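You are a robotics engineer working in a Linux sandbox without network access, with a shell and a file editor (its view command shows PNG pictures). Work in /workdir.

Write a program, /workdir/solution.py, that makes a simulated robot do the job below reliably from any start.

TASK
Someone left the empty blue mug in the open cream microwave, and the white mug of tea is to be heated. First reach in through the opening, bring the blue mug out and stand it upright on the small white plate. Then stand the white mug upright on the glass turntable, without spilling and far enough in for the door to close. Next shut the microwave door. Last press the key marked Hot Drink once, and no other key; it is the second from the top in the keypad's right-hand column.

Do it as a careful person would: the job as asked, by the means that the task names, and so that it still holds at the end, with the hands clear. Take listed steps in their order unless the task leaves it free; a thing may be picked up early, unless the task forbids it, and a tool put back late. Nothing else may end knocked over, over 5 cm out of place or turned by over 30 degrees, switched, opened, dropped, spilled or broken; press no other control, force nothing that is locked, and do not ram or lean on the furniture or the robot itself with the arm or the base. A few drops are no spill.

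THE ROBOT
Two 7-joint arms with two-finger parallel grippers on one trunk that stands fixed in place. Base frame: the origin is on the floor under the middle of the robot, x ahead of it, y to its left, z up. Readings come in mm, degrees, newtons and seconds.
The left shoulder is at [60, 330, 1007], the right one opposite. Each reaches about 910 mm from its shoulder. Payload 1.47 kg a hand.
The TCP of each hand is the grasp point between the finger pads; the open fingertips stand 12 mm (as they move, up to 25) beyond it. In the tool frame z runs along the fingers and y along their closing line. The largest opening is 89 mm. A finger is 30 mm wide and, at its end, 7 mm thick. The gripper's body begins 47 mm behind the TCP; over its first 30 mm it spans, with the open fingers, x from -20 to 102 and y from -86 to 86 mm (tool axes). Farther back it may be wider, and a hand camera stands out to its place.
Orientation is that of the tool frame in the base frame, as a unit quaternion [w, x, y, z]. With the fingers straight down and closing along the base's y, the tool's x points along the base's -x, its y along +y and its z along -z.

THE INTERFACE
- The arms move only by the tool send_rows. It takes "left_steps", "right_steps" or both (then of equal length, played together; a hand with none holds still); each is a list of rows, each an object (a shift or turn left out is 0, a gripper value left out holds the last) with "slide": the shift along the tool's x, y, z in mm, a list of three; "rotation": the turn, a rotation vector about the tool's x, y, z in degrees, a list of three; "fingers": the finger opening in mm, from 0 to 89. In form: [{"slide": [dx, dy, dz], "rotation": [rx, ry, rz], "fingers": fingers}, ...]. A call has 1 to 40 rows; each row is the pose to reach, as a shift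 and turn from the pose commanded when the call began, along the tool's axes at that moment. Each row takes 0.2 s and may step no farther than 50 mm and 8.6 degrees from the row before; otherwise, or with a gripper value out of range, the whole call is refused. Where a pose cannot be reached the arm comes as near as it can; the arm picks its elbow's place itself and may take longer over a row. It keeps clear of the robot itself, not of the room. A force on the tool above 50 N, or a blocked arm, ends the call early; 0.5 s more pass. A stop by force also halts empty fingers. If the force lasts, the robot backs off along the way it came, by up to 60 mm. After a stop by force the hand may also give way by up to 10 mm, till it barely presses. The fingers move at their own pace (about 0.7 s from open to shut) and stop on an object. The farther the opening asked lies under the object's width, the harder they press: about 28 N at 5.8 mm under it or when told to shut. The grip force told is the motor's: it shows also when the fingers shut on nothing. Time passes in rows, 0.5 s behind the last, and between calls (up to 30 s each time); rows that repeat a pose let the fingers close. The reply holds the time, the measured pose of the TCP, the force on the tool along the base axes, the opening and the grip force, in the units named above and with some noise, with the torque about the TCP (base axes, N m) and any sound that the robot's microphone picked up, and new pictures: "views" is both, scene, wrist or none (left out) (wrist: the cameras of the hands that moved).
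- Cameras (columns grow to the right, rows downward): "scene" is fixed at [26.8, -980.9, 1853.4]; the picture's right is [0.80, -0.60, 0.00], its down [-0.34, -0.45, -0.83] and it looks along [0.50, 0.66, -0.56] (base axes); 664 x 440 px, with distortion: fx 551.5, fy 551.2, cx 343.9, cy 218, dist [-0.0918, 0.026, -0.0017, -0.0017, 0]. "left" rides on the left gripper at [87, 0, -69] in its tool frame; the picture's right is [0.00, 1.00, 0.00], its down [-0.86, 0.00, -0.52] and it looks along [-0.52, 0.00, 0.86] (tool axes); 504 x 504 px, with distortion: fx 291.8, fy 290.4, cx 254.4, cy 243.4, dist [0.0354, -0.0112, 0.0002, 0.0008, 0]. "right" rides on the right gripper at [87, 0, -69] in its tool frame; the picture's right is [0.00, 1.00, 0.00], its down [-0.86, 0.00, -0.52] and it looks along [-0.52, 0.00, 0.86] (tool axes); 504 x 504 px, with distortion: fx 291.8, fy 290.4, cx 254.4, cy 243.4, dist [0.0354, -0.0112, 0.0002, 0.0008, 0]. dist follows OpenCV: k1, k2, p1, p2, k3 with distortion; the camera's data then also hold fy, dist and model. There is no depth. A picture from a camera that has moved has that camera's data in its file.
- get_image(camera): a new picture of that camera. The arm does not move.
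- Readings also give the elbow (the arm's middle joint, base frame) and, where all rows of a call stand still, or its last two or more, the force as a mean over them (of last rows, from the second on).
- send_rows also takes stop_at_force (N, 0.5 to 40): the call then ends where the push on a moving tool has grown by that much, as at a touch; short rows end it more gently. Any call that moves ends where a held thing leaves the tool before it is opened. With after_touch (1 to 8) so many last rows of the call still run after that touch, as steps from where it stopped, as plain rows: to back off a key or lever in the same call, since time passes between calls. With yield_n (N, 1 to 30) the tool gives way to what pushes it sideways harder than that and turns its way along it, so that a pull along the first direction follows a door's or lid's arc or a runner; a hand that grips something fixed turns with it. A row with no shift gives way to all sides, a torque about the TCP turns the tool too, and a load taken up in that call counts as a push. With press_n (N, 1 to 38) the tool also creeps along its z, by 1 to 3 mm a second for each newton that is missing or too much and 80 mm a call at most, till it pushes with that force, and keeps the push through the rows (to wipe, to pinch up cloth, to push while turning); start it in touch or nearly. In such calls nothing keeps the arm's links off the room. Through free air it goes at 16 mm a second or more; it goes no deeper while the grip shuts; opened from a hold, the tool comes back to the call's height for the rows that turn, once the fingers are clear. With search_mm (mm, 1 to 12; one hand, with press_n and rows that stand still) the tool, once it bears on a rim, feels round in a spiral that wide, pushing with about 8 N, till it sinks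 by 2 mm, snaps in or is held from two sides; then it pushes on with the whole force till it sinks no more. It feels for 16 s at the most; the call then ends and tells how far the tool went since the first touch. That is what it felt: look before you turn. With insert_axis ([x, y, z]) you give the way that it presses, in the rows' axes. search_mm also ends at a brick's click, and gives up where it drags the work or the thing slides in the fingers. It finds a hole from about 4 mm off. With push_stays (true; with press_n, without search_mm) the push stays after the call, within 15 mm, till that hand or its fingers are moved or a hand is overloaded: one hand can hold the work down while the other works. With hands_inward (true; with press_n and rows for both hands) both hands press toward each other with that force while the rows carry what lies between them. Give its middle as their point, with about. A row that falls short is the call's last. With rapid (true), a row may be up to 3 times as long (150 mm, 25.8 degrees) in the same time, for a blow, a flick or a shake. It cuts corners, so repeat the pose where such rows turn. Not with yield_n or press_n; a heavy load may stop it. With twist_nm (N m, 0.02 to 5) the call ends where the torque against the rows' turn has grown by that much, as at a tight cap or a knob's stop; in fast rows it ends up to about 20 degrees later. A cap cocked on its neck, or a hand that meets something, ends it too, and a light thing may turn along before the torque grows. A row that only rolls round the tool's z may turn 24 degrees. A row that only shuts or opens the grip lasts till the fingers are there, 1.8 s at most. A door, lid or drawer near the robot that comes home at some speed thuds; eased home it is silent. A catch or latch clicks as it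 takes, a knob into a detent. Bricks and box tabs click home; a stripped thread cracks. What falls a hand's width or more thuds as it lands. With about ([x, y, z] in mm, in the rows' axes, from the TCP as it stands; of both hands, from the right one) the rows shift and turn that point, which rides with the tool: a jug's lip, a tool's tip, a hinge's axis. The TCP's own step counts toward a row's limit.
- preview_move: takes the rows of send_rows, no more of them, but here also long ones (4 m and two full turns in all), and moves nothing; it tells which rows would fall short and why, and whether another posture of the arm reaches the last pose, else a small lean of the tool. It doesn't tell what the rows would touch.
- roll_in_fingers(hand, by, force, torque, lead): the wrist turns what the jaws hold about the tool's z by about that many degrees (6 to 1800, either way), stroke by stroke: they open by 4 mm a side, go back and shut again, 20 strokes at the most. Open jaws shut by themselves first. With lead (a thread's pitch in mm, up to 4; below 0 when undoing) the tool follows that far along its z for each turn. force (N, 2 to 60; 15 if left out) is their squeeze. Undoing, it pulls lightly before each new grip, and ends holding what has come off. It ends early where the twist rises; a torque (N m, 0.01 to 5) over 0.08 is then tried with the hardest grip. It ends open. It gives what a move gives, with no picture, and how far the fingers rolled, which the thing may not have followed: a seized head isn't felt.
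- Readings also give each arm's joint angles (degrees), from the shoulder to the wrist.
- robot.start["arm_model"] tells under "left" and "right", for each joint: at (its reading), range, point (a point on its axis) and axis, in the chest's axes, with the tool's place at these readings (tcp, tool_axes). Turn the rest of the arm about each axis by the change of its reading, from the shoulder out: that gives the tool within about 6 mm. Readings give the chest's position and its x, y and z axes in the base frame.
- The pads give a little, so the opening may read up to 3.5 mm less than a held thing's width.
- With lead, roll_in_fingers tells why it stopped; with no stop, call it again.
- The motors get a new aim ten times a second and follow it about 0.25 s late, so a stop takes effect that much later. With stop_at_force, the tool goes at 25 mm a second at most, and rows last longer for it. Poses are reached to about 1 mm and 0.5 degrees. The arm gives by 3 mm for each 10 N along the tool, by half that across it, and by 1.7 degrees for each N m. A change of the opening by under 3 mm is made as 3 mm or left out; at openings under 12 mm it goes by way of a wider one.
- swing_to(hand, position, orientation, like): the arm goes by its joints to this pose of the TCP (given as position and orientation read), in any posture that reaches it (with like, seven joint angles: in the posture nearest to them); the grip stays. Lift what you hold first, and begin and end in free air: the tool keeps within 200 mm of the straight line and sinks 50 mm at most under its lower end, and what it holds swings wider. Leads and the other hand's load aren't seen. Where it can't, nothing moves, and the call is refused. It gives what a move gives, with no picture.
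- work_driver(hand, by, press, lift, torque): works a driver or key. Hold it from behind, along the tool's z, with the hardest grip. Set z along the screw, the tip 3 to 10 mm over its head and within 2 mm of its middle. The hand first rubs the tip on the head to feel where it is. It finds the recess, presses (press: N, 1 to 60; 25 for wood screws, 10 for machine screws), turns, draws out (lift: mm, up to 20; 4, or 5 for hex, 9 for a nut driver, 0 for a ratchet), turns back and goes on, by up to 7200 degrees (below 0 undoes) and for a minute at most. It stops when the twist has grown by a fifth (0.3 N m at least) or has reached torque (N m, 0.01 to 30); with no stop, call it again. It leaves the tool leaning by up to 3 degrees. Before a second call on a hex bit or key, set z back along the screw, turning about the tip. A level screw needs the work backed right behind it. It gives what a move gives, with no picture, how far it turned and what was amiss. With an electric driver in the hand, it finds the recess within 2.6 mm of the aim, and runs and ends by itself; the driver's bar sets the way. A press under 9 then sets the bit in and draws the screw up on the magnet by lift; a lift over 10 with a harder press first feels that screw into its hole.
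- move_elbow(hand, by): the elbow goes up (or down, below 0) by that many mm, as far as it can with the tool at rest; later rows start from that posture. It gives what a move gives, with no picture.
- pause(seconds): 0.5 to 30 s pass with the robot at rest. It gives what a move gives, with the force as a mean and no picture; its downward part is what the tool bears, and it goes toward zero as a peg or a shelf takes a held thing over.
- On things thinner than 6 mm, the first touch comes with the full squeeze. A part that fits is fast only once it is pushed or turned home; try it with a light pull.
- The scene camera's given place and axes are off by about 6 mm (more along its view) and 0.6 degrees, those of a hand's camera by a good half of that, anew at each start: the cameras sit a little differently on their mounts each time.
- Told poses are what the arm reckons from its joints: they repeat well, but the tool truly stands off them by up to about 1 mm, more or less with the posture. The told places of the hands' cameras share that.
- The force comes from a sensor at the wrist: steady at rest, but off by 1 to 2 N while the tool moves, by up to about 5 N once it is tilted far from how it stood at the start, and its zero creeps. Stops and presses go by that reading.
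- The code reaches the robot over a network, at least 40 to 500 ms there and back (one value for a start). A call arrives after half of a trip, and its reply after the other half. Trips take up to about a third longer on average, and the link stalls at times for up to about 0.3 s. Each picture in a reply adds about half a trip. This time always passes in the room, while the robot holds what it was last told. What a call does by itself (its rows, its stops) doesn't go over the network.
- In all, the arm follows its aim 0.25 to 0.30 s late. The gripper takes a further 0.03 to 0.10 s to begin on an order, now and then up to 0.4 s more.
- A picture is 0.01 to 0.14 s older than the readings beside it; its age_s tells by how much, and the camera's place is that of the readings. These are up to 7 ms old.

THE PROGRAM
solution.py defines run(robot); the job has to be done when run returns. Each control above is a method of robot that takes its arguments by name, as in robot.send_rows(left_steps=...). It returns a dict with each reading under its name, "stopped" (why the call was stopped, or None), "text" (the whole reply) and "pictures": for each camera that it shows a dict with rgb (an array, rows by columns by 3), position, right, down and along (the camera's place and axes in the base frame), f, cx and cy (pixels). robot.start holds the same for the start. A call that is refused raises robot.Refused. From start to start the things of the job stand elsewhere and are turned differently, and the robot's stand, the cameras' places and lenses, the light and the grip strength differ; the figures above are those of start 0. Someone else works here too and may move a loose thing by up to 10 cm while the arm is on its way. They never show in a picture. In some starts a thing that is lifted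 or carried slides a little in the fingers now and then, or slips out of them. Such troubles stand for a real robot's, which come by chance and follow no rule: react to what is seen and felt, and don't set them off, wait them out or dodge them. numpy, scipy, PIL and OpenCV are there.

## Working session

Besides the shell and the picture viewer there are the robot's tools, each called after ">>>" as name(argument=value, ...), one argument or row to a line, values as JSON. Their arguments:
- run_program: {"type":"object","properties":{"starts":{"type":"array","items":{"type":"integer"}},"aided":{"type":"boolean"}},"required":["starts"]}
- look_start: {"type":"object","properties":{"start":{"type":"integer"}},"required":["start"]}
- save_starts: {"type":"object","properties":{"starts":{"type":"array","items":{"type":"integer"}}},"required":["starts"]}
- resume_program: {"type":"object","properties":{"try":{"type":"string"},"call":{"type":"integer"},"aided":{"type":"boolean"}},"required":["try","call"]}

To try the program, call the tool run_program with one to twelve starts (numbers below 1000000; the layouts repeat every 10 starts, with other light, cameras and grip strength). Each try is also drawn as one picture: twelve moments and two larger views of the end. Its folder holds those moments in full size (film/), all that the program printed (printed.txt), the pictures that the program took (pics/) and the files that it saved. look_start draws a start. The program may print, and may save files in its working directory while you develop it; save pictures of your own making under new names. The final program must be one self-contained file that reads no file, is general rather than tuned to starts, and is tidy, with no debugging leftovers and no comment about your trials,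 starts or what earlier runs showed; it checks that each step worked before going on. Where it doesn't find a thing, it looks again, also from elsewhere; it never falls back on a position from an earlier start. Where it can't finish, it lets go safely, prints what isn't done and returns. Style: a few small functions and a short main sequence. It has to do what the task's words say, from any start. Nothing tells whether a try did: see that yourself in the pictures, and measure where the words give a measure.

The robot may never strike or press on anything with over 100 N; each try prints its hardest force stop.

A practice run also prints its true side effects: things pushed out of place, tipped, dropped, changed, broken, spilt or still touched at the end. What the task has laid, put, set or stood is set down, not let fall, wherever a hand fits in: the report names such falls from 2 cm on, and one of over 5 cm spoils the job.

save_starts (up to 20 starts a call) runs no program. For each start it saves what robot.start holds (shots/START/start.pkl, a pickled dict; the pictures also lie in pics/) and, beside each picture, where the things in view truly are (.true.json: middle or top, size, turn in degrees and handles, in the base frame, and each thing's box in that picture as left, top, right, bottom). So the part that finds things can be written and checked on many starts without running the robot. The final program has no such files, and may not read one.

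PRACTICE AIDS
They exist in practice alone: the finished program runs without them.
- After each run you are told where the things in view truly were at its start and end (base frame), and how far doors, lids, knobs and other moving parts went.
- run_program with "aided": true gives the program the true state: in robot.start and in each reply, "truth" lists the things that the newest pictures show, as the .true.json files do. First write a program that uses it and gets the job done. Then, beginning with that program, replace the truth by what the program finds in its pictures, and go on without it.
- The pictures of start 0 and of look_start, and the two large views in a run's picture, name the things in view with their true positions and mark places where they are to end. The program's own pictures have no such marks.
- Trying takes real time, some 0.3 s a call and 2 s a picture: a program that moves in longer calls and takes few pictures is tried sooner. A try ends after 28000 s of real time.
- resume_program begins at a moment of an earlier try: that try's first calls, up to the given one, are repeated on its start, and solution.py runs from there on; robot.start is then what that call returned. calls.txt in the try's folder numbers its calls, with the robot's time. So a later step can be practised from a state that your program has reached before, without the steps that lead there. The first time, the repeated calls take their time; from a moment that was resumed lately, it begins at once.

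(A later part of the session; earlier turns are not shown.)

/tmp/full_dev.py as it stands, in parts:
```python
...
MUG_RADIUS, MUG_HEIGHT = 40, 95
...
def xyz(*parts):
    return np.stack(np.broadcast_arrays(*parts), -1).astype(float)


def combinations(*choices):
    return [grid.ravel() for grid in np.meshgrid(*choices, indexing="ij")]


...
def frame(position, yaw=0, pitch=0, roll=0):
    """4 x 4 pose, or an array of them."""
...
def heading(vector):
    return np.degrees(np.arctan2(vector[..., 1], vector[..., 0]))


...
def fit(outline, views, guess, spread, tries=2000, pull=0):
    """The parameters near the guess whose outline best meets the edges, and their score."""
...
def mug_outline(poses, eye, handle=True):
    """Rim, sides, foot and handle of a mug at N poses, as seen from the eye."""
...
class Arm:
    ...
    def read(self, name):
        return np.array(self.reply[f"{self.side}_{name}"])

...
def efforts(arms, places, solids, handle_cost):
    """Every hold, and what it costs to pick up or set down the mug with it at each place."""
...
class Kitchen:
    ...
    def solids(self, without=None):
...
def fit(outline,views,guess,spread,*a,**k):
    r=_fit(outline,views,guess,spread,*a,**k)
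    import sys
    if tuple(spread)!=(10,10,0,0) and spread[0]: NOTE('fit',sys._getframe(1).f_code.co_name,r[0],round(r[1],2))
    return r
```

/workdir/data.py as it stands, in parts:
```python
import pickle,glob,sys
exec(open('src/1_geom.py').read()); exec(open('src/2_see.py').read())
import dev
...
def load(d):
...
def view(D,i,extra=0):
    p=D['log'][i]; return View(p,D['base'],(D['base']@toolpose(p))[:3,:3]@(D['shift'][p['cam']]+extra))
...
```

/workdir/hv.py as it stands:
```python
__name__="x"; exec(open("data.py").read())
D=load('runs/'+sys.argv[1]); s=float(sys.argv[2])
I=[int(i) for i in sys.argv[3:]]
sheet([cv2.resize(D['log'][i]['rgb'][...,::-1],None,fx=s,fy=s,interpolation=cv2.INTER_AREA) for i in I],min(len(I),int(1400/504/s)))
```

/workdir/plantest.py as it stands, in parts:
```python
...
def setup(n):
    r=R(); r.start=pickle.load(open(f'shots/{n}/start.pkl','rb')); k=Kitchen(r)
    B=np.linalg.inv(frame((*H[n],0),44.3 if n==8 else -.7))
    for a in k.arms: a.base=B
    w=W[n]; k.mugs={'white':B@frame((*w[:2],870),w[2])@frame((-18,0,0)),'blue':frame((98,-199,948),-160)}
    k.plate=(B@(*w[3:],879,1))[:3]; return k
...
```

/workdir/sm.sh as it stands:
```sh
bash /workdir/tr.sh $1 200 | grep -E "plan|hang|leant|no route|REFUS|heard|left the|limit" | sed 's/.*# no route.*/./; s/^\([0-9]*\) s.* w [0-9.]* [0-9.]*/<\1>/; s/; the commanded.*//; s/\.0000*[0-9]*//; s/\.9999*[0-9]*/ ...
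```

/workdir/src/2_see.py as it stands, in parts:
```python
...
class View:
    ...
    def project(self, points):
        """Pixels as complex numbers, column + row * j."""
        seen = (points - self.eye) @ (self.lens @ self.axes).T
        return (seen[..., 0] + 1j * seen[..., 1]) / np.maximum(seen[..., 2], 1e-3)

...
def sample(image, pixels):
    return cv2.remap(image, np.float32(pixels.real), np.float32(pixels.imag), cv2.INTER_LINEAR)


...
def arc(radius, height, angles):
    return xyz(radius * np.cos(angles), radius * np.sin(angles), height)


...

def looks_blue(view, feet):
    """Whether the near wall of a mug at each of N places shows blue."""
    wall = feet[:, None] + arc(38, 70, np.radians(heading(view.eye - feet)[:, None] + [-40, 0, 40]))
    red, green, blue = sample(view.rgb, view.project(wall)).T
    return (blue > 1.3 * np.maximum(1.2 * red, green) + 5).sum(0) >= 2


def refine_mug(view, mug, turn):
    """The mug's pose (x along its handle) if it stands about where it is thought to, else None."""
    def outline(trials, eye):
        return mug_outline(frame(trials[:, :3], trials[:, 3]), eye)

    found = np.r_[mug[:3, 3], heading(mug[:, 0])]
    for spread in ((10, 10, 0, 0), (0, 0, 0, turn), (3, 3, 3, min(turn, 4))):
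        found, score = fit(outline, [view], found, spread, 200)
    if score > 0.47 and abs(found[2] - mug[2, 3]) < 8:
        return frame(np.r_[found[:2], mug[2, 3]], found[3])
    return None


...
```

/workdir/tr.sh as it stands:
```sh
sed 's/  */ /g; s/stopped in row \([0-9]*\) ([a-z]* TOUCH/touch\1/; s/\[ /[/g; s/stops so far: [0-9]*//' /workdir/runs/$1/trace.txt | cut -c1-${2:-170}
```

View /workdir/viz/a.png

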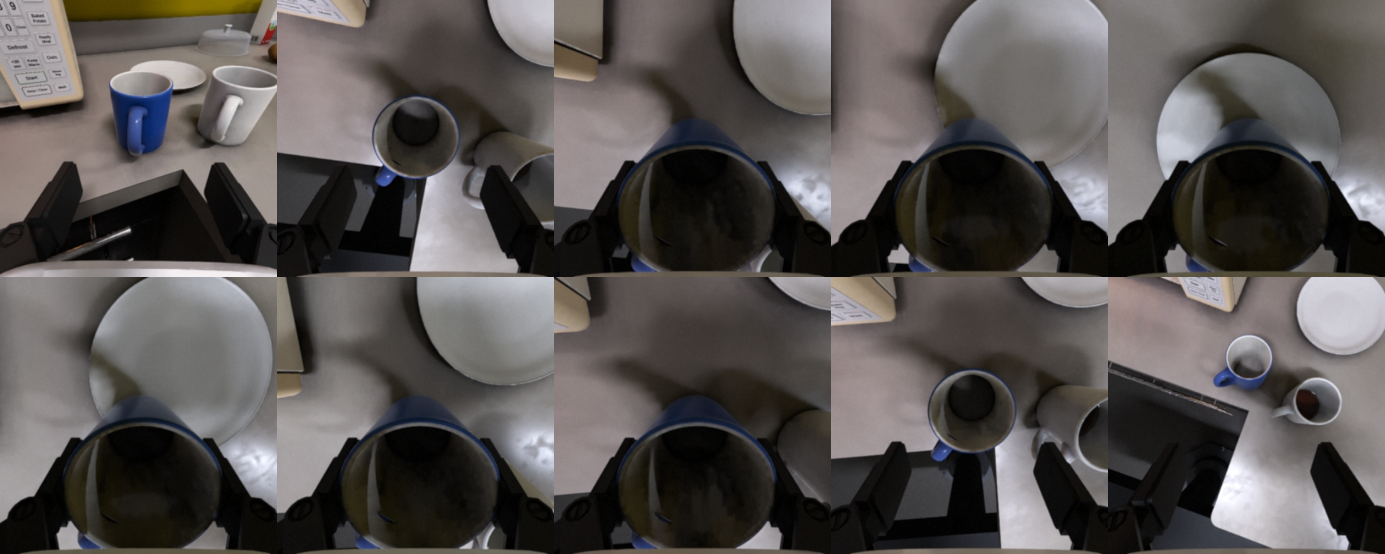

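```bash
cd /workdir && bash sm.sh 014_start28; cat runs/014_start28/printed.txt; bash tr.sh 014_start28 170 | grep -v "no route" | grep -v "fit held" | tail -32 | sed 's/F \[.*w/w/'; bash sm.sh 014_start25;  bash tr.sh 014_start25 170 | grep -v "no route" | tail -14 | sed 's/F \[.*//'; for s in 20 23 26; do bash sm.sh 014_start$s; done
```

```text
. . . . . . . . 
 blue left -1 [71. 0. 63.6] [-1. 0. -0.3] [136. -785.3 879. ] 160.0 [0.4 1.7 -0.6] 0.6 [-2.8 0.5 -4.9] 2.3 [-3. 0.6 -5.5] 2.4 [-0.3 0.2 0.3] 2.5 [-5.4 0.9 -6.3] 6.3 [0.7 -0.2 0.1] 6.3 [0.4 -0.1 0.2] 6.3 [0.7 -0.3 -0.8] 6.1 . . 
 white left 1 [-1.6 1.1 51.3] [0.8 -0.6 -0.2] [125. -192. 948.] 59 [-0.8 0.8 -2.5] 0.4 [-0.7 1. -2.3] 0.3 [-1.2 0.5 -3.2] 0.6 [-1.2 0.7 -3.4] 0.5 [-4.7 -1. -4.9] 3.9 [8.4 3.6 -1.1] 3.3 . . . . . . . . . . . . . . . . . . . . . . . . . . . . . . . . . . . . . . . . . . . . . . . . . . . . . . . . . . . . 
Taking a new hold: no way on with the mug
Stopped: no way found to move the mug. Not done: stand the white mug on the turntable; shut the door; press Hot Drink; draw the hand back
 # hang [-4.7 -1. -4.9] 3.9
80 send_ l 182.3 [401 704 1014] [-30 -14 -8 148 -131 45 146] w 76.8 23.6 
81 PIC 24 l ('m', 400, 722, 1007, 96, 2)
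 # hang [8.4 3.6 -1.1] 3.3
82 send_ l 189.4 [400 703 1008] [-30 -14 -8 149 -132 46 147] w's line, as far along as the tool
83 send_ l 190.6 [401 704 1010] [-30 -14 -8 149 -132 46 146] w 88.7 0.0 
84 send_ l 192.6 [374 634 1023] [-27 -29 -2 160 -120 48 138] w 88.7 0.0 
85 PIC 25 l ('m', 355, 686, 917, 98, 0)
 # fit refine_mug [2.7 -219. 949.5 60.2] 0.26
86 swing l 196.6 [389 553 1090] [-10 -42 0 155 -80 55 81] w 88.7 0.0 
87 swing l 198.7 [377 409 1109] [8 -55 0 150 -40 63 25] w 88.7 0.0 
88 swing l 200.5 [475 292 1118] [5 -45 0 152 3 23 -1] w 88.7 0.0 
89 swing l 202.3 [508 414 1148] [2 -35 0 156 44 -17 -24] w 88.7 0.1 
90 swing l 204.2 [339 576 1068] [-1 -25 1 159 90 -56 -52] w 88.7 0.0 
91 PIC 26 l
 # fit search_mug [-98. -193.8 948. ] 0.25
92 swing l 207.0 [401 601 1065] [-4 -8 0 153 73 -61 -35] w 88.7 0.0 
93 PIC 27 l
 # fit search_mug [25.1 -98.3 948. ] 0.25
94 swing l 209.9 [451 536 1178] [0 -30 -1 152 64 -42 -28] w 88.7 0.0 
95 swing l 211.6 [500 427 1338] [-7 -41 0 138 29 -3 -8] w 88.7 0.1 
96 swing l 213.3 [414 412 1402] [-12 -52 0 124 -4 36 9] w 88.7 0.0 
97 swing l 214.8 [462 301 1126] [6 -40 1 140 -8 47 15] w 88.7 0.1 
98 PIC 28 l
 # fit search_mug [-345.3 -505.4 870. ] 0.28
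99 swing l 219.0 [631 331 1163] [0 -6 2 105 -12 48 22] w 88.7 0.1 
100 swing l 221.4 [792 384 1096] [-1 29 -1 71 -17 49 31] w 88.7 0.0 
101 PIC 29 l
 # fit search_mug [138.9 -784.1 879. ] 0.67
 # fit refine_mug [139.3 -787.3 873.7 164.7] 0.65
 # fit search_mug [138.9 -784.2 879. ] 0.67
 # fit refine_mug [139.3 -787.3 873.4 164.7] 0.65

18 PIC 5 l
 # fit search_mug [-39. -620.3 870. ] 0.81
 # fit refine_mug [-38.8 -620.4 869.4 76.9] 0.79
19 swing l 34.7 [657 -149 1085] [38 36 1 62 1 48 -2] 
20 PIC 6 l
 # fit search_mug [-39. -620.1 870. ] 0.87
 # fit refine_mug [-39. -620.2 869.6 76.6] 0.82
21 swing l 39.0 [548 -38 1322] [38 -6 0 94 -8 35 -1] 
22 swing l 40.8 [416 330 1395] [0 -45 0 110 0 58 0] 
23 swing r 43.5 [554 -383 1292] [-4 -18 -1 98 -1 61 0] 
24 swing r 44.9 [651 -454 1128] [-7 9 -5 87 -1 64 0] 
25 swing r 47.0 [829 -332 1086] [0 37 0 60 -1 48 1] 
26 PIC 7 r
 # fit search_plate [181.7 -700. 870. 0. ] 0.81
 
 blue left -1 [71.3 0. 61.5] [-1. 0. -0.2] [-115. -490. 870.] 160.0 [-0.3 0.9 0. ] 0.4 [-0.7 0.3 -0.5] 0.6 [-0.4 0.2 -0. ] 0.4 [-0.3 0. 0. ] 0.4 [-0.2 -0.1 -0.2] 0.6 
 blue right 1 [0. 0. 74.] [-0.5 -0.3 -0.8] [73.3 -769.2 879. ] 150.0 [3.4 0.4 -17.1] 0.2 [-6.1 -2.6 -4.8] 4.6 [5.5 2.7 3.8] 0.7 [-5.8 -1.7 -3.5] 4.3 [0.5 0.3 0.3] 4.1 
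 white right 1 [0. 0. 74.] [-0. 0. -1.] [-166.3 -637.5 870. ] -80 [-1.1 -0.5 -0.5] 0.6 [-0.8 -0.9 -0.7] 0.4 
 white left -1 [-1.6 -1.1 51.3] [0.8 0.6 -0.2] [125. -217. 948.] -30 [-0.5 -0.9 -0.3] 0.4 [-0. 0.3 -2.2] 0.5 [-0.9 0.3 -3. ] 1.0 [-0.1 0.2 -7.5] 0.1 [0.1 -0.1 -0.3] 0.1 [-0.3 -0.4 -0.1] 0.1 [-0.1 -0.1 -0.4] 0.0 <135> heard: click touch28 <143> a touch in row 19; it went on from row 25 heard: click 
 
 blue left -1 [71.3 0. 61.5] [-1. 0. -0.2] [-115. -490. 870.] 160.0 [-1.2 0.8 0.2] 0.5 [-0.4 -0. -1. ] 0.7 [-0.1 -0.6 0.1] 0.3 [0.3 -0.4 -0.6] 1.0 [0.2 -0.7 -0.4] 1.0 
 blue right 1 [0. 0. 74.] [-0.5 -0.3 -0.8] [57.3 -724.1 879. ] 150.0 [8. 0.7 -3.4] 4.9 [0.9 -1.5 -0.3] 5.2 [4.2 0.6 -2.5] 7.5 
 white right 1 [0. 0. 74.] [-0. 0. -1.] [-115. -650. 870.] -40 [-1. -0.2 -0.4] 0.3 [-0.2 -1. -0.1] 0.4 [0.7 -1.8 -0.9] 0.6 [1. -0.8 -0.5] 0.3 
 white left -1 [-2. 0. 51.3] [1. -0. -0.2] [125. -217. 948.] 0.0 [-0. -0.5 -2.9] 0.9 [0.7 0.1 -2.3] 0.9 [0.2 -1. -2.1] 0.5 [0.4 -0.1 -2.7] 0.8 [-0.1 -0.2 -2.3] 0.4 [-0.1 -0. -3.4] 0.8 <137> heard: click touch28 <145> a touch in row 19; it went on from row 26 heard: click 
 
 blue right -1 [71.3 0. 61.5] [-1. 0. -0.2] [-115. -250. 870.] -160 [-0.7 0.5 -1.4] 0.4 [-1.8 0.1 -1.1] 0.2 [-1.8 -0.1 -1.6] 0.4 
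 blue right -1 [70.7 0. 65.7] [-0.9 0. -0.3] [255.5 -707.5 879. ] 180.0 [-0.9 -0.1 -1.1] 0.4 [-1.1 0.5 -1.3] 0.2 [-1.3 -0.1 -0.6] 0.2 [-1.3 0.4 -1.2] 0.3 [-0.6 0.4 -1.8] 0.3 [-0.2 -0.1 -2. ] 0.2 
 white right 1 [0. 0. 74.] [-0.6 0. -0.8] [-115. -570. 870.] -59 [-0.8 3.9 -1.9] 1.2 [-3.4 2.6 -1.7] 1.0 
 white left -1 [-1.6 -1.1 51.3] [0.8 0.6 -0.2] [125. -217. 948.] -30 [-0.6 -0.5 -0.2] 0.7 [0.5 -0. -0. ] 0.5 [0.5 0.9 -0.3] 0.6 [0.4 0.2 0.1] 0.5 [0.2 -0.1 0.3] 0.5 <125> heard: click touch28 <134> a touch in row 19; it went on from row 25 heard: click 
```

```bash
cd /workdir && rm -f viz/a.png; python hv.py 014_start28 0.55 21 22 23 24 25 26 27 28 29;  bash tr.sh 014_start28 250 | grep -v "no route" | sed -n '/^74 /,/^84 /p'
```

```text
74 swing l 161.9 [336 638 955] [-29 -24 -3 168 -132 54 153] F [-2.4 -0.9 -3.5] w 77.1 23.9 
75 PIC 21 l ('m', 334, 656, 948, 97, 1)
 # fit held_mug [-2.8 -1. 0.1 -0.5] 0.73
 # fit held_mug [-2.9 -0.9 0. -0.6] 0.73
 # hang [-1.2 0.5 -3.2] 0.6
76 send_ l 168.7 [388 688 1013] [-31 -18 -6 153 -131 45 145] F [-2.9 -1. -3.7] w 77.1 24.4 
77 PIC 22 l ('m', 386, 706, 1006, 97, 1)
 # fit held_mug [-3. -1.2 0.2 -0.5] 0.68
 # fit held_mug [-3. -1.2 0.1 -0.5] 0.68
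 # hang [-1.2 0.7 -3.4] 0.5
78 send_ l 175.8 [488 788 1014] [-31 8 -9 124 -132 40 147] F [-2.8 -0.9 -3.7] w 76.8 24.2 
79 PIC 23 l ('m', 486, 805, 1007, 97, 4)
 # fit held_mug [-2.4 -1.2 -1. -3.9] 0.58
 # fit held_mug [-2.3 -1.1 -0.9 -3.7] 0.59
 # hang [-4.7 -1. -4.9] 3.9
80 send_ l 182.3 [401 704 1014] [-30 -14 -8 148 -131 45 146] F [-2.5 -0.6 -3.7] w 76.8 23.6 
81 PIC 24 l ('m', 400, 722, 1007, 96, 2)
 # fit held_mug [2.3 0.2 5.4 2.8] 0.61
 # fit held_mug [2.3 0.3 5.7 3.2] 0.61
 # hang [8.4 3.6 -1.1] 3.3
82 send_ l 189.4 [400 703 1008] [-30 -14 -8 149 -132 46 147] F [-4. -1.9 -3. ] w 76.8 23.6 touch5; the commanded pose now lies on the row's line, as far along as the tool got
83 send_ l 190.6 [401 704 1010] [-30 -14 -8 149 -132 46 146] F [-2.6 -0.7 -0.1] w 88.7 0.0 
84 send_ l 192.6 [374 634 1023] [-27 -29 -2 160 -120 48 138] F [-2.8 -0.7 -0.2] w 88.7 0.0 
```

View /workdir/viz/a.png

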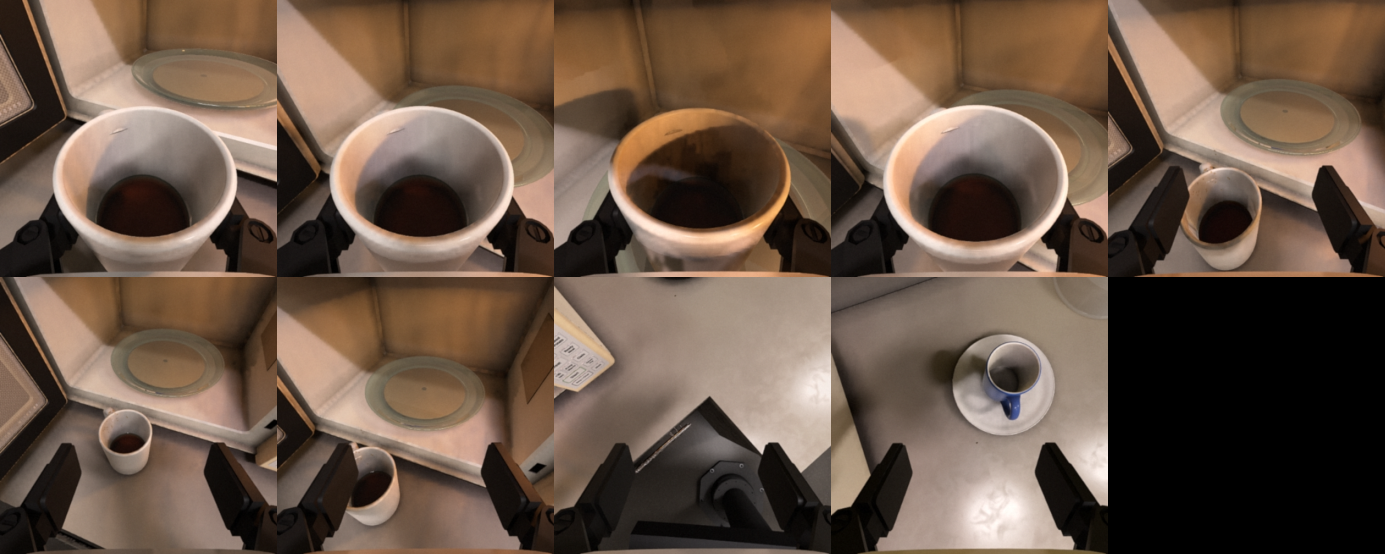

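```bash
cd /workdir && nproc && cat > cov.py <<'EOF'
__name__='x'; exec(open('plantest.py').read())
if len(sys.argv)>1: exec(sys.argv[1])
for n in (0,1,3,5,6,8):
    k=setup(n); print('layout',n)
    rows=[]
    for x in (200,175,150,125,98,80):
        line=''
        for yaw in (-175,-160,-145):
            ys=(-115,-140,-170,-199,-225,-250,-275)
            P=frame(xyz(x,ys,948),yaw)
            holds,e=efforts(k.arms,P,k.solids('blue'),0)
            for j,y in enumerate(ys):
                i=e[:,j].argmin(); ok=np.hypot(x-160,y+192)<90 and np.hypot(x-98,y+199)<105
                line+='    ' if not ok else ' -- ' if np.isinf(e[i,j]) else '%s%-3d'%(holds[i].arm.side[0].upper() if holds[i].bend<0 else holds[i].arm.side[0],e[i,j])
            line+='|'
        print('%3d'%x,line)
EOF
python cov.py; grep -h -o "('m'[^)]*)" runs/012_start7/trace.txt | tr '\n' ' ' | cut -c1-1200
```

```text
2
layout 0
200             L5              |            l8              |             --             |
175     L7  L5  L5  L5  L6      |    L5  L5  L6  L11  --     |    l9   --  --  --  --     |
150  -- L6  L5  L5  L5  L5   -- |L5  L5  L6  L6  L8   --  -- |l7  l7   --  --  --  --  -- |
125 L16 L3  L3  L3  L3  L4      |L4  L4  L4  L4  L6   --     |L6  l6  l9   --  --  --     |
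 98     L3  L2  L2  L2  L2      |    L3  L3  L3  L5   --     |    L4  L4  L10  --  --     |
 80         L2  L2  L2          |        L3  L3  L3          |        L4  R5   --         |
layout 1
200             L5              |            l9              |             --             |
175     L5  L5  L5  L5  L5      |    L5  L5  L6  L11  --     |    l10  --  --  --  --     |
150 L7  L5  L5  L5  L5  L5   -- |L5  L5  L5  L6  L7   --  -- |l7  l7   --  --  --  --  -- |
125 L6  L3  L3  L3  L3  L3      |L4  L4  L4  L4  L6   --     |L6  L6  L9   --  --  --     |
 98     L2  L2  L2  L2  L2      |    L3  L3  L3  L4   --     |    L4  L4  L9   --  --     |
 80         L2  L2  L2          |        L2  L3  L3          |        L4  R5   --         |
layout 3
200             L5              |            l8              |             --             |
175     L5  L5  L5  L5  L5      |    L5  L7  l8  l14  --     |    l10  --  --  --  --     |
150  -- L5  L5  L5  L5  L5   -- |L5  L5  L5  L6  L8   --  -- |l7  l7   --  --  --  --  -- |
125 L9  L3  L3  L3  L3  L3      |L4  L4  L4  L4  L6   --     |l7  l7  l9   --  --  --     |
 98     L2  L2  L2  L2  L2      |    L3  L3  L3  L4   --     |    L4  l6  l11  --  --     |
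 80         L2  L2  L2          |        L3  L3  L3          |        L3  L6   --         |
layout 5
200             L8              |            l14             |             --             |
175      --  -- L6  L5  L7      |    l8  l7  l7  l13  --     |    l10  --  --  --  --     |
150  -- L11 L6  L5  L5  L6   -- |L6  L7  l7  l7  l10  --  -- |l7  l7   --  --  --  --  -- |
125  -- L9  L3  L3  L4  L4      |L4  L4  L4  L6  l9   --     |l6  l6  l9   --  --  --     |
 98     L4  L2  L2  L3  L3      |    L3  L3  L3  L5   --     |    l5  l5  l11  --  --     |
 80         L2  L2  L2          |        L3  L3  L4          |        l5  R5   --         |
layout 6
200             L6              |            l9              |             --             |
175      -- l13 L5  L5  L6      |    L6  L6  L6  L11  --     |    l9   --  --  --  --     |
150  --  -- l12 L5  L5  L6   -- |L6  L6  L6  L6  L8   --  -- |l7  l7   --  --  --  --  -- |
125  -- L10 r6  L3  L3  L4      |L4  L4  L4  L4  R6   --     |L6  R5  R8   --  --  --     |
 98     L4  L3  L2  L2  L3      |    L3  L3  R3  R4   --     |    R3  R3  R8   --  --     |
 80         L2  L2  L2          |        L3  R3  R3          |        R2  R4   --         |
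layout 8
200             L5              |            L7              |             --             |
175     L5  L5  L5  L5  L6      |    L5  L5  L6  L11  --     |    l10  --  --  --  --     |
150 L6  L5  L5  L5  L5  L6   -- |L5  L5  L5  L6  L8   --  -- |L6  l8   --  --  --  --  -- |
125 L4  L3  L3  L3  L3  L4      |L4  L4  L4  L4  L6   --     |L6  L7  L9   --  --  --     |
 98     L3  L3  L3  L3  L3      |    L3  L3  L3  L4   --     |    L5  L5  L10  --  --     |
 80         L4  L4  L3          |        L3  L3  L3          |        L4  L6   --         |
('m', 863, 194, 996, -160, 0) ('m', 656, -118, 917, 146, 0) ('m', 760, 194, 1010, -160, 0) ('m', 676, 195, 981, -161, 0) ('m', 662, 145, 933, -168, 3) ('m', 646, 71, 931, 179, 3) ('m', 645, 71, 917, 179, 0) ('m', 648, 37, 1028, 180, 12) ('m', 648, 37, 962, 180, 12) ('m', 656, 72, 942, 180, 12) ('m', 652, 71, 917, -179, 0) ('m', 655, 36, 1039, -180, 1) ('m', 670, -123, 1039, 180, 0) ('m', 763, -207, 1040, 179, 0) ('m', 882, -274, 1039, 179, 0) ('m', 911, -290, 941, 179, 0) ('m', 912, -290, 924, 179, 0) ('m', 653, -140, 935, -174, 0) ('m', 659, -161, 935, -128, 0) ('m', 655, -154, 940, -121, 0) ('m', 644, -157, 935, -121, 0) ('m', 652, -148, 938, -121, 0) ('m', 645, -160, 938, -121, 0) ('m', 657, -153, 917, -108, 0) ('m', 668, -151, 935, -68, 1) ('m', 675, -143, 932, -28, 0) ('m', 676, -143, 917, -28, 0) ('m', 678, -30, 937, -15, 1) ('m', 678, 116, 935, 2, 0) ('m', 679, 213, 980, 12, 0) ('m', 787, 213, 1010, 12, 0) ('m', 928, 212, 1004, 11, 2) ('m', 927, 212, 996, 11, 0) 
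```

```bash
cd /workdir && bash tr.sh 014_start20 200 | grep -v "no route" | sed -n '/^5[2-9] /,/^74 /p' | sed 's/\] \[[^]]*\] F/] F/' | head -52; bash tr.sh 014_start25 150 | grep -E "PIC|swing" | head -16 | sed 's/F \[.*//' | tail -8
```

```text
52 swing r 114.4 [422 -332 1388] F [-1.7 -1.1 0.4] w 88.9 0.1 
53 swing r 116.3 [571 -50 1005] F [-0.9 -1. 0.6] w 88.9 0.0 
54 PIC 14 r
 # fit refine_mug [-116.5 -489.3 867.4 160. ] 0.48
55 send_ r 118.1 [569 -49 1005] F [-0.8 -0.9 0.5] w 88.9 0.2 
56 send_ r 121.8 [612 -38 945] F [-0.9 -0.7 0.7] w 88.9 0.0 
57 send_ r 123.5 [611 -38 945] F [-0.9 -0.6 0.5] w 78.8 28.0 
58 send_ r 124.9 [611 -38 961] F [-0.4 -1.4 0.8] w 79.2 13.9 
59 send_ r 127.4 [658 -108 980] F [-0.5 -1. -2.7] w 79.2 27.6 
60 PIC 15 r ('m', 645, -101, 937, 157, 0)
 # fit held_mug [-4.9 -0.1 6.9 -5.2] 0.32
 # fit held_mug [-6.7 0.4 16. -0.2] 0.48
 # hang [3.4 0.4 -17.1] 0.2
61 send_ r 130.1 [691 -161 1000] F [-0.6 -0.4 -2.6] w 79.2 28.6 
62 PIC 16 r ('m', 678, -155, 957, 155, 0)
 # fit held_mug [-0.6 1.4 1.5 -4.3] 0.51
 # fit held_mug [-0.5 1.3 1.4 -4.1] 0.51
 # hang [-6.1 -2.6 -4.8] 4.6
63 send_ r 133.2 [745 -241 1004] F [-1.2 -0.9 -2.7] w 79.2 28.3 
64 PIC 17 r ('m', 733, -232, 960, 152, 0)
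 # fit held_mug [8. -1.6 2. -3.7] 0.5
 # fit held_mug [8.4 -1.9 0.8 -0.9] 0.5
 # hang [5.5 2.7 3.8] 0.7
65 send_ r 135.7 [769 -281 1000] F [-0.8 -1. -2.6] w 79.2 27.1 
66 PIC 18 r ('m', 757, -273, 957, 151, 0)
 # fit held_mug [0.4 1. 0.9 -4.2] 0.54
 # fit held_mug [0.4 0.9 0.8 -4.2] 0.54
 # hang [-5.8 -1.7 -3.5] 4.3
67 send_ r 138.4 [799 -321 990] F [-1.1 -0.7 -2.8] w 79.2 27.6 
68 PIC 19 r ('m', 787, -312, 947, 150, 0)
 # fit held_mug [7.7 -0.2 2.1 -4.2] 0.5
 # fit held_mug [7.7 -0.2 2.1 -4.3] 0.5
 # hang [0.5 0.3 0.3] 4.1
 # fit search_plate [72.8 -770. 870. 0. ] 0.55
69 send_ r 142.0 [799 -320 967] F [-0.9 -0.8 -1.1] w 79.2 28.2 touch11; the commanded pose now lies on the row's line, as far along as the tool got
70 send_ r 143.1 [799 -320 967] F [-1. -0.8 0.3] w 88.9 0.0 
71 send_ r 144.9 [756 -323 1028] F [-0.7 -0.9 -0.1] w 88.9 0.0 
72 PIC 20 r ('m', 788, -312, 924, 150, 0)
 # fit refine_mug [79.8 -768.2 876.7 150. ] 0.61
73 PIC 21 r
 # fit search_plate [73.1 -769.5 870. 0. ] 0.85
 # plan white right 1 [0. 0. 74.] [-0. 0. -1.] [-166.3 -637.5 870. ] -80.00000000000003
74 swing r 156.8 [610 -183 1228] F [-0.8 -0.9 0.2] w 88.9 0.2 
11 PIC 3 l
12 swing l 22.5 [691 125 1186] [21 4 -1 116 11 -12 -1] 
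13 swing l 24.1 [754 187 1030] [26 36 -1 104 44 -50 -26] 
14 PIC 4 l ('m', 943, 192, 996, -155, 0)
15 swing l 28.1 [705 88 1025] [30 20 -1 114 37 -21 -21] 
16 swing l 29.5 [588 23 1008] [38 4 -6 124 32 8 -17] 
17 swing l 31.0 [545 -120 1126] [43 11 0 92 -3 43 5] 
18 PIC 5 l
```

```bash
cd /workdir && cat data.py t3.py; python - <<'EOF'
import re
s=open('src/2_see.py').read()
old=s[s.index('def looks_blue'):s.index('def refine_mug')]
new='''def looks_blue(view, feet):
    """Whether a mug at each of N places would have blue on it, seen from the side or from above."""
    red, green, blue = np.moveaxis(cv2.blur(view.rgb, (2, 2)), -1, 0)
    tinted = cv2.dilate(np.float32(blue > 1.25 * np.maximum(1.15 * red, green) + 4), np.ones((9, 9)))
    wall = arc(MUG_RADIUS, *combinations((60, 90), np.radians(range(0, 360, 30))))
    return sample(tinted, view.project(feet[:, None] + wall)).mean(1) > 0.2


'''
open('/tmp/new_blue.py','w').write(new)
EOF
```

```text
import pickle,glob,sys
exec(open('src/1_geom.py').read()); exec(open('src/2_see.py').read())
import dev
from vis import draw
def toolpose(p):
    h=p['cam'];T=frame(p['read'][h+'_position']);T[:3,:3]=Rotation.from_quat(p['read'][h+'_orientation'],scalar_first=True).as_matrix();return T
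YAW=-0.7
def load(d):
    D=pickle.load(open(d+'/log.pkl','rb')); n=int(d.split('start')[1]); o,y=dev.frame(n)
    D['base']=np.linalg.inv(frame(o,y+YAW)); D['n']=n; D['shift']={}
    for h in('left','right'):
        P=[p for p in D['log'] if p['cam']==h and p['read'][h+'_gripper_width']>88][:4]
        if not P: continue
        V=[View(p,np.linalg.inv(toolpose(p))) for p in P]
        D['shift'][h]=-fit(lambda t,e:FINGERS+t[:,None,None],V,np.zeros(3),[10]*3)[0]
    return D
def view(D,i,extra=0):
    p=D['log'][i]; return View(p,D['base'],(D['base']@toolpose(p))[:3,:3]@(D['shift'][p['cam']]+extra))
def true(D,i):
    T={}
    for t in D['log'][i]['truth'] or []:
        if t['name'] in('mug','side plate'):
            a=np.radians(t['yaw']); k=18*(t['name']=='mug')
            f=(D['base']@np.r_[np.array(t['centre'][:2])-k*np.array([np.cos(a),np.sin(a)]),t['foot_top_z'][0],1])[:3]
            T['plate' if not k else 'blue' if f[2]>900 else 'white']=np.r_[f,t['yaw']+heading(D['base'][:,0])]
    return T
def vortho(v,o,u,w,W,H,s):
    a,b=np.meshgrid((np.arange(int(W*s))+.5)/s,(np.arange(int(H*s))+.5)/s)
    return np.uint8(sample(v.rgb,v.project(np.array(o)+a[...,None]*np.array(u)+b[...,None]*np.array(w)))[...,::-1].clip(0,255)).copy()
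def show(v,S,s=1,c=None,half=126):
    im=cv2.resize(np.uint8(v.rgb[...,::-1].clip(0,255)),None,fx=s,fy=s,interpolation=cv2.INTER_CUBIC)
    im=draw(v,S,s,im)
    if c is not None:
        p=v.project(np.array(c,float))*s; im=cv2.getRectSubPix(im,(2*half,2*half),(float(p.real),float(p.imag)))
    return im
def sheet(ims,n,name='viz/a.png'):
    ims=list(ims)+[np.zeros_like(ims[0])]*(-len(ims)%n)
    cv2.imwrite(name,np.vstack([np.hstack(ims[j:j+n]) for j in range(0,len(ims),n)]))
if __name__=='__main__':
    pickle.dump([load(d) for d in sorted(glob.glob('runs/005_*'))],open('set5.pkl','wb'))
def lin(f,n):
    b=f(np.zeros(n)); A=np.array([f(e)-b for e in np.eye(n)]); return lambda T,e:b+np.tensordot(T,A,1)
__name__="x"; exec(open("data.py").read())
np.set_printoptions(precision=2,suppress=True,linewidth=200)
FAINT=0;HID=.3
DS=pickle.load(open('set5.pkl','rb'))+[load('runs/007_start7')]
C=[]
for D in DS:
    for i in range(min(21,len(D['log']))):
        if D['log'][i]['read'][D['log'][i]['cam']+'_gripper_width']<80: continue
        v=view(D,i)
        for k,t in true(D,i).items():
            p=v.project(t[:3]+[0,0,50])
            if k!='plate' and 70<p.real<430 and 40<p.imag<330 and (k=='white' or (v.eye[2]<1400 and abs(v.eye[1]+200)<200)): C.append((D,i,t))
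print(len(C))
for FAINT,HID in eval(sys.argv[1]):
    R=[]
    for D,i,t in C:
        v=view(D,i); f=t+[3,-3,0,50]; o=lambda T,e:mug_outline(frame(T[:,:3],T[:,3]),e)
        for sp in((10,10,0,0),(0,0,0,180),(3,3,3,4)): f,s=fit(o,[v],f,sp,200)
        T=np.tile(f,(180,1)); T[:,3]=t[3]+np.arange(-180,180,2); S=v.support(o(T,v.eye),1.2).mean(1); near=abs(T[:,3]-t[3])<7
        R.append((np.hypot(*(f-t)[:2]),abs((f[3]-t[3]+180)%360-180),s,S[near].max()-S[abs(T[:,3]-t[3])>9].max(),D['n'],i))
    R=np.array(R); print(FAINT,HID,'xy',np.percentile(R[:,0],[50,90,100]),'yaw',np.percentile(R[:,1],[50,90]),'score',np.percentile(R[:,2],[0,10,50]),'margin',np.percentile(R[:,3]*100,[0,10,50]),'bad',R[R[:,1]>6][:,[4,5,1]].round().tolist())
```

```bash
cd /workdir && cat > t6.py <<'EOF'
__name__="x"; exec(open("data.py").read())
import os
np.set_printoptions(precision=2,suppress=True,linewidth=200)
def cached(d):
    f='/tmp/c_'+os.path.basename(d)+'.pkl'
    if not os.path.exists(f):
        D=load(d); pickle.dump({k:D[k] for k in('base','n','shift')},open(f,'wb')); return D
    D=pickle.load(open(d+'/log.pkl','rb')); D.update(pickle.load(open(f,'rb'))); return D
def mugs(D,i):
    for t in D['log'][i]['truth'] or []:
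        if t['name']=='mug':
            a=np.radians(t['yaw'])
            f=(D['base']@np.r_[np.array(t['centre'][:2])-18*np.array([np.cos(a),np.sin(a)]),t['foot_top_z'][0],1])[:3]
            yield t,frame(f,t['yaw']+heading(D['base'][:,0]))
if __name__=='x' and len(sys.argv)==1:
    D=cached('runs/014_start19'); print([t for t,_ in mugs(D,22)])
EOF
python t6.py
```

```text
[{'name': 'mug', 'centre': [582.0, -224.0, 917.0], 'size': [116.0, 78.0, 95.0], 'yaw': 154.0, 'tilt': 0, 'foot_top_z': [870.0, 965.0], 'handles': [[534.0, -200.0, 925.0]]}, {'name': 'mug', 'centre': [574.0, -90.0, 917.0], 'size': [116.0, 78.0, 95.0], 'yaw': -97.0, 'tilt': 0, 'foot_top_z': [870.0, 965.0], 'handles': [[568.0, -143.0, 925.0]]}]
```

```bash
cd /workdir && cat >> t6.py <<'EOF'
import re
WH=[(552,-201),(523,-188),(552,-119),(610,-171),(543,-115),(746,-202),(580,-130),(656,-118),(565,324),(574,-90)]
def cases(pat):
    for d in sorted(glob.glob(pat)):
        if not os.path.exists(d+'/log.pkl'): continue
        D=cached(d); tr=open(d+'/trace.txt').read(); m=re.search(r'plan white.*?PIC (\d+)',tr,re.S); w=int(m[1]) if m else 999
        for i,p in enumerate(D['log']):
            if i<4 or p['read'][p['cam']+'_gripper_width']<85: continue
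            v=None
            for t,m in mugs(D,i):
                v=v or view(D,i); q=v.project(m[:3,3]+[0,0,70])
                blue=np.hypot(*np.subtract(t['centre'][:2],WH[D['n']%10]))>3 if i<w else abs(m[2,3]-877)<3
                if 70<q.real<430 and 40<q.imag<(420 if 190<q.real<310 else 290) and (m[2,3]<900 or v.eye[2]<1250 and abs(v.eye[1]+200)<150): yield d[5:],i,v,m,blue
EOF
sed -i '/^if __name__==.x. and len/,+1d' t6.py
cat > t7.py <<'EOF'
exec(open('t6.py').read())
old=looks_blue
exec(open('/tmp/new_blue.py').read().replace('.mean(1) > 0.2','.mean(1)'))
R=[]; rg=np.random.default_rng(0)
for d,i,v,m,blue in cases('runs/01[0-4]*'):
    o=lambda T,e:mug_outline(frame(T[:,:3],T[:,3]),e)
    def sc(m,turn=25):
        f=np.r_[m[:3,3],heading(m[:,0])]
        for sp in((10,10,0,0),(0,0,0,turn),(3,3,3,4)): f,s=fit(o,[v],f,sp,200)
        return s,f
    a=rg.uniform(0,6.3); neg=sc(frame(rg.uniform(40,100)*np.array([np.cos(a),np.sin(a),0]))@m); pos=sc(m)
    R.append((blue,old(v,m[None,:3,3])[0],looks_blue(v,m[None,:3,3])[0],pos[0],neg[0]*(np.linalg.norm(neg[1][:2]-m[:2,3])>10),np.linalg.norm(pos[1][:2]-m[:2,3]),m[2,3]))
    if pos[0]<.5 or R[-1][4]>.38 or (R[-1][2]<.45 if blue else R[-1][2]>.05): print(d,i,np.array(R[-1]))
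R=np.array(R,float); print(len(R),'old wrong',(R[:,0]!=R[:,1]).sum(),'pos',np.percentile(R[:,3],[0,5,20,50]),'neg',np.percentile(R[:,4],[50,90,98,100]))
EOF
python t7.py
```

```text
011_start19 6 [  1.     1.     0.66   0.61   0.41   1.73 948.  ]
011_start19 27 [  1.     1.     1.     0.64   0.5    2.14 876.  ]
011_start19 28 [  1.     1.     0.99   0.66   0.6    1.52 876.  ]
014_start19 21 [  1.     0.     0.17   0.67   0.1   19.43 870.  ]
014_start19 22 [  1.     0.     0.08   0.6    0.06   3.69 870.  ]
014_start20 14 [  1.     0.     0.4    0.5    0.16   1.28 870.  ]
014_start20 20 [  1.     0.     0.21   0.62   0.13   1.33 876.  ]
014_start20 21 [  1.     0.     0.17   0.61   0.17   1.37 876.  ]
014_start21 16 [  1.     0.     0.42   0.47   0.17   1.43 870.  ]
014_start21 23 [  1.     0.     0.46   0.46   0.24   1.31 870.  ]
014_start21 26 [  1.     0.     0.42   0.69   0.17   0.92 870.  ]
014_start21 34 [  1.     0.     0.48   0.5    0.15   0.86 870.  ]
014_start21 41 [  1.     0.     0.42   0.48   0.23   2.   870.  ]
014_start21 44 [  1.     0.     0.46   0.46   0.18   1.82 870.  ]
014_start21 46 [  1.     0.     0.38   0.47   0.15   1.06 870.  ]
014_start21 48 [  1.     0.     0.46   0.47   0.1    1.23 870.  ]
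014_start21 50 [  1.     0.     0.42   0.46   0.19   1.73 870.  ]
014_start21 52 [  1.     0.     0.38   0.49   0.22   1.21 870.  ]
014_start21 58 [  1.     0.     0.46   0.5    0.19   0.58 870.  ]
014_start21 61 [  1.     0.     0.25   0.49   0.18   1.88 870.  ]
014_start21 65 [  1.     0.     0.17   0.53   0.09   0.43 876.  ]
014_start21 66 [  1.     0.     0.17   0.53   0.08   0.32 876.  ]
014_start23 15 [  1.     0.     0.17   0.51   0.2    0.92 870.  ]
014_start23 19 [  1.     0.     0.12   0.55   0.12   0.27 876.  ]
014_start23 20 [  1.     0.     0.12   0.55   0.23   0.17 876.  ]
014_start28 29 [  1.     0.     0.18   0.65   0.16   1.7  876.  ]
148 old wrong 26 pos [0.46 0.49 0.61 0.66] neg [0.15 0.23 0.28 0.6 ]
```

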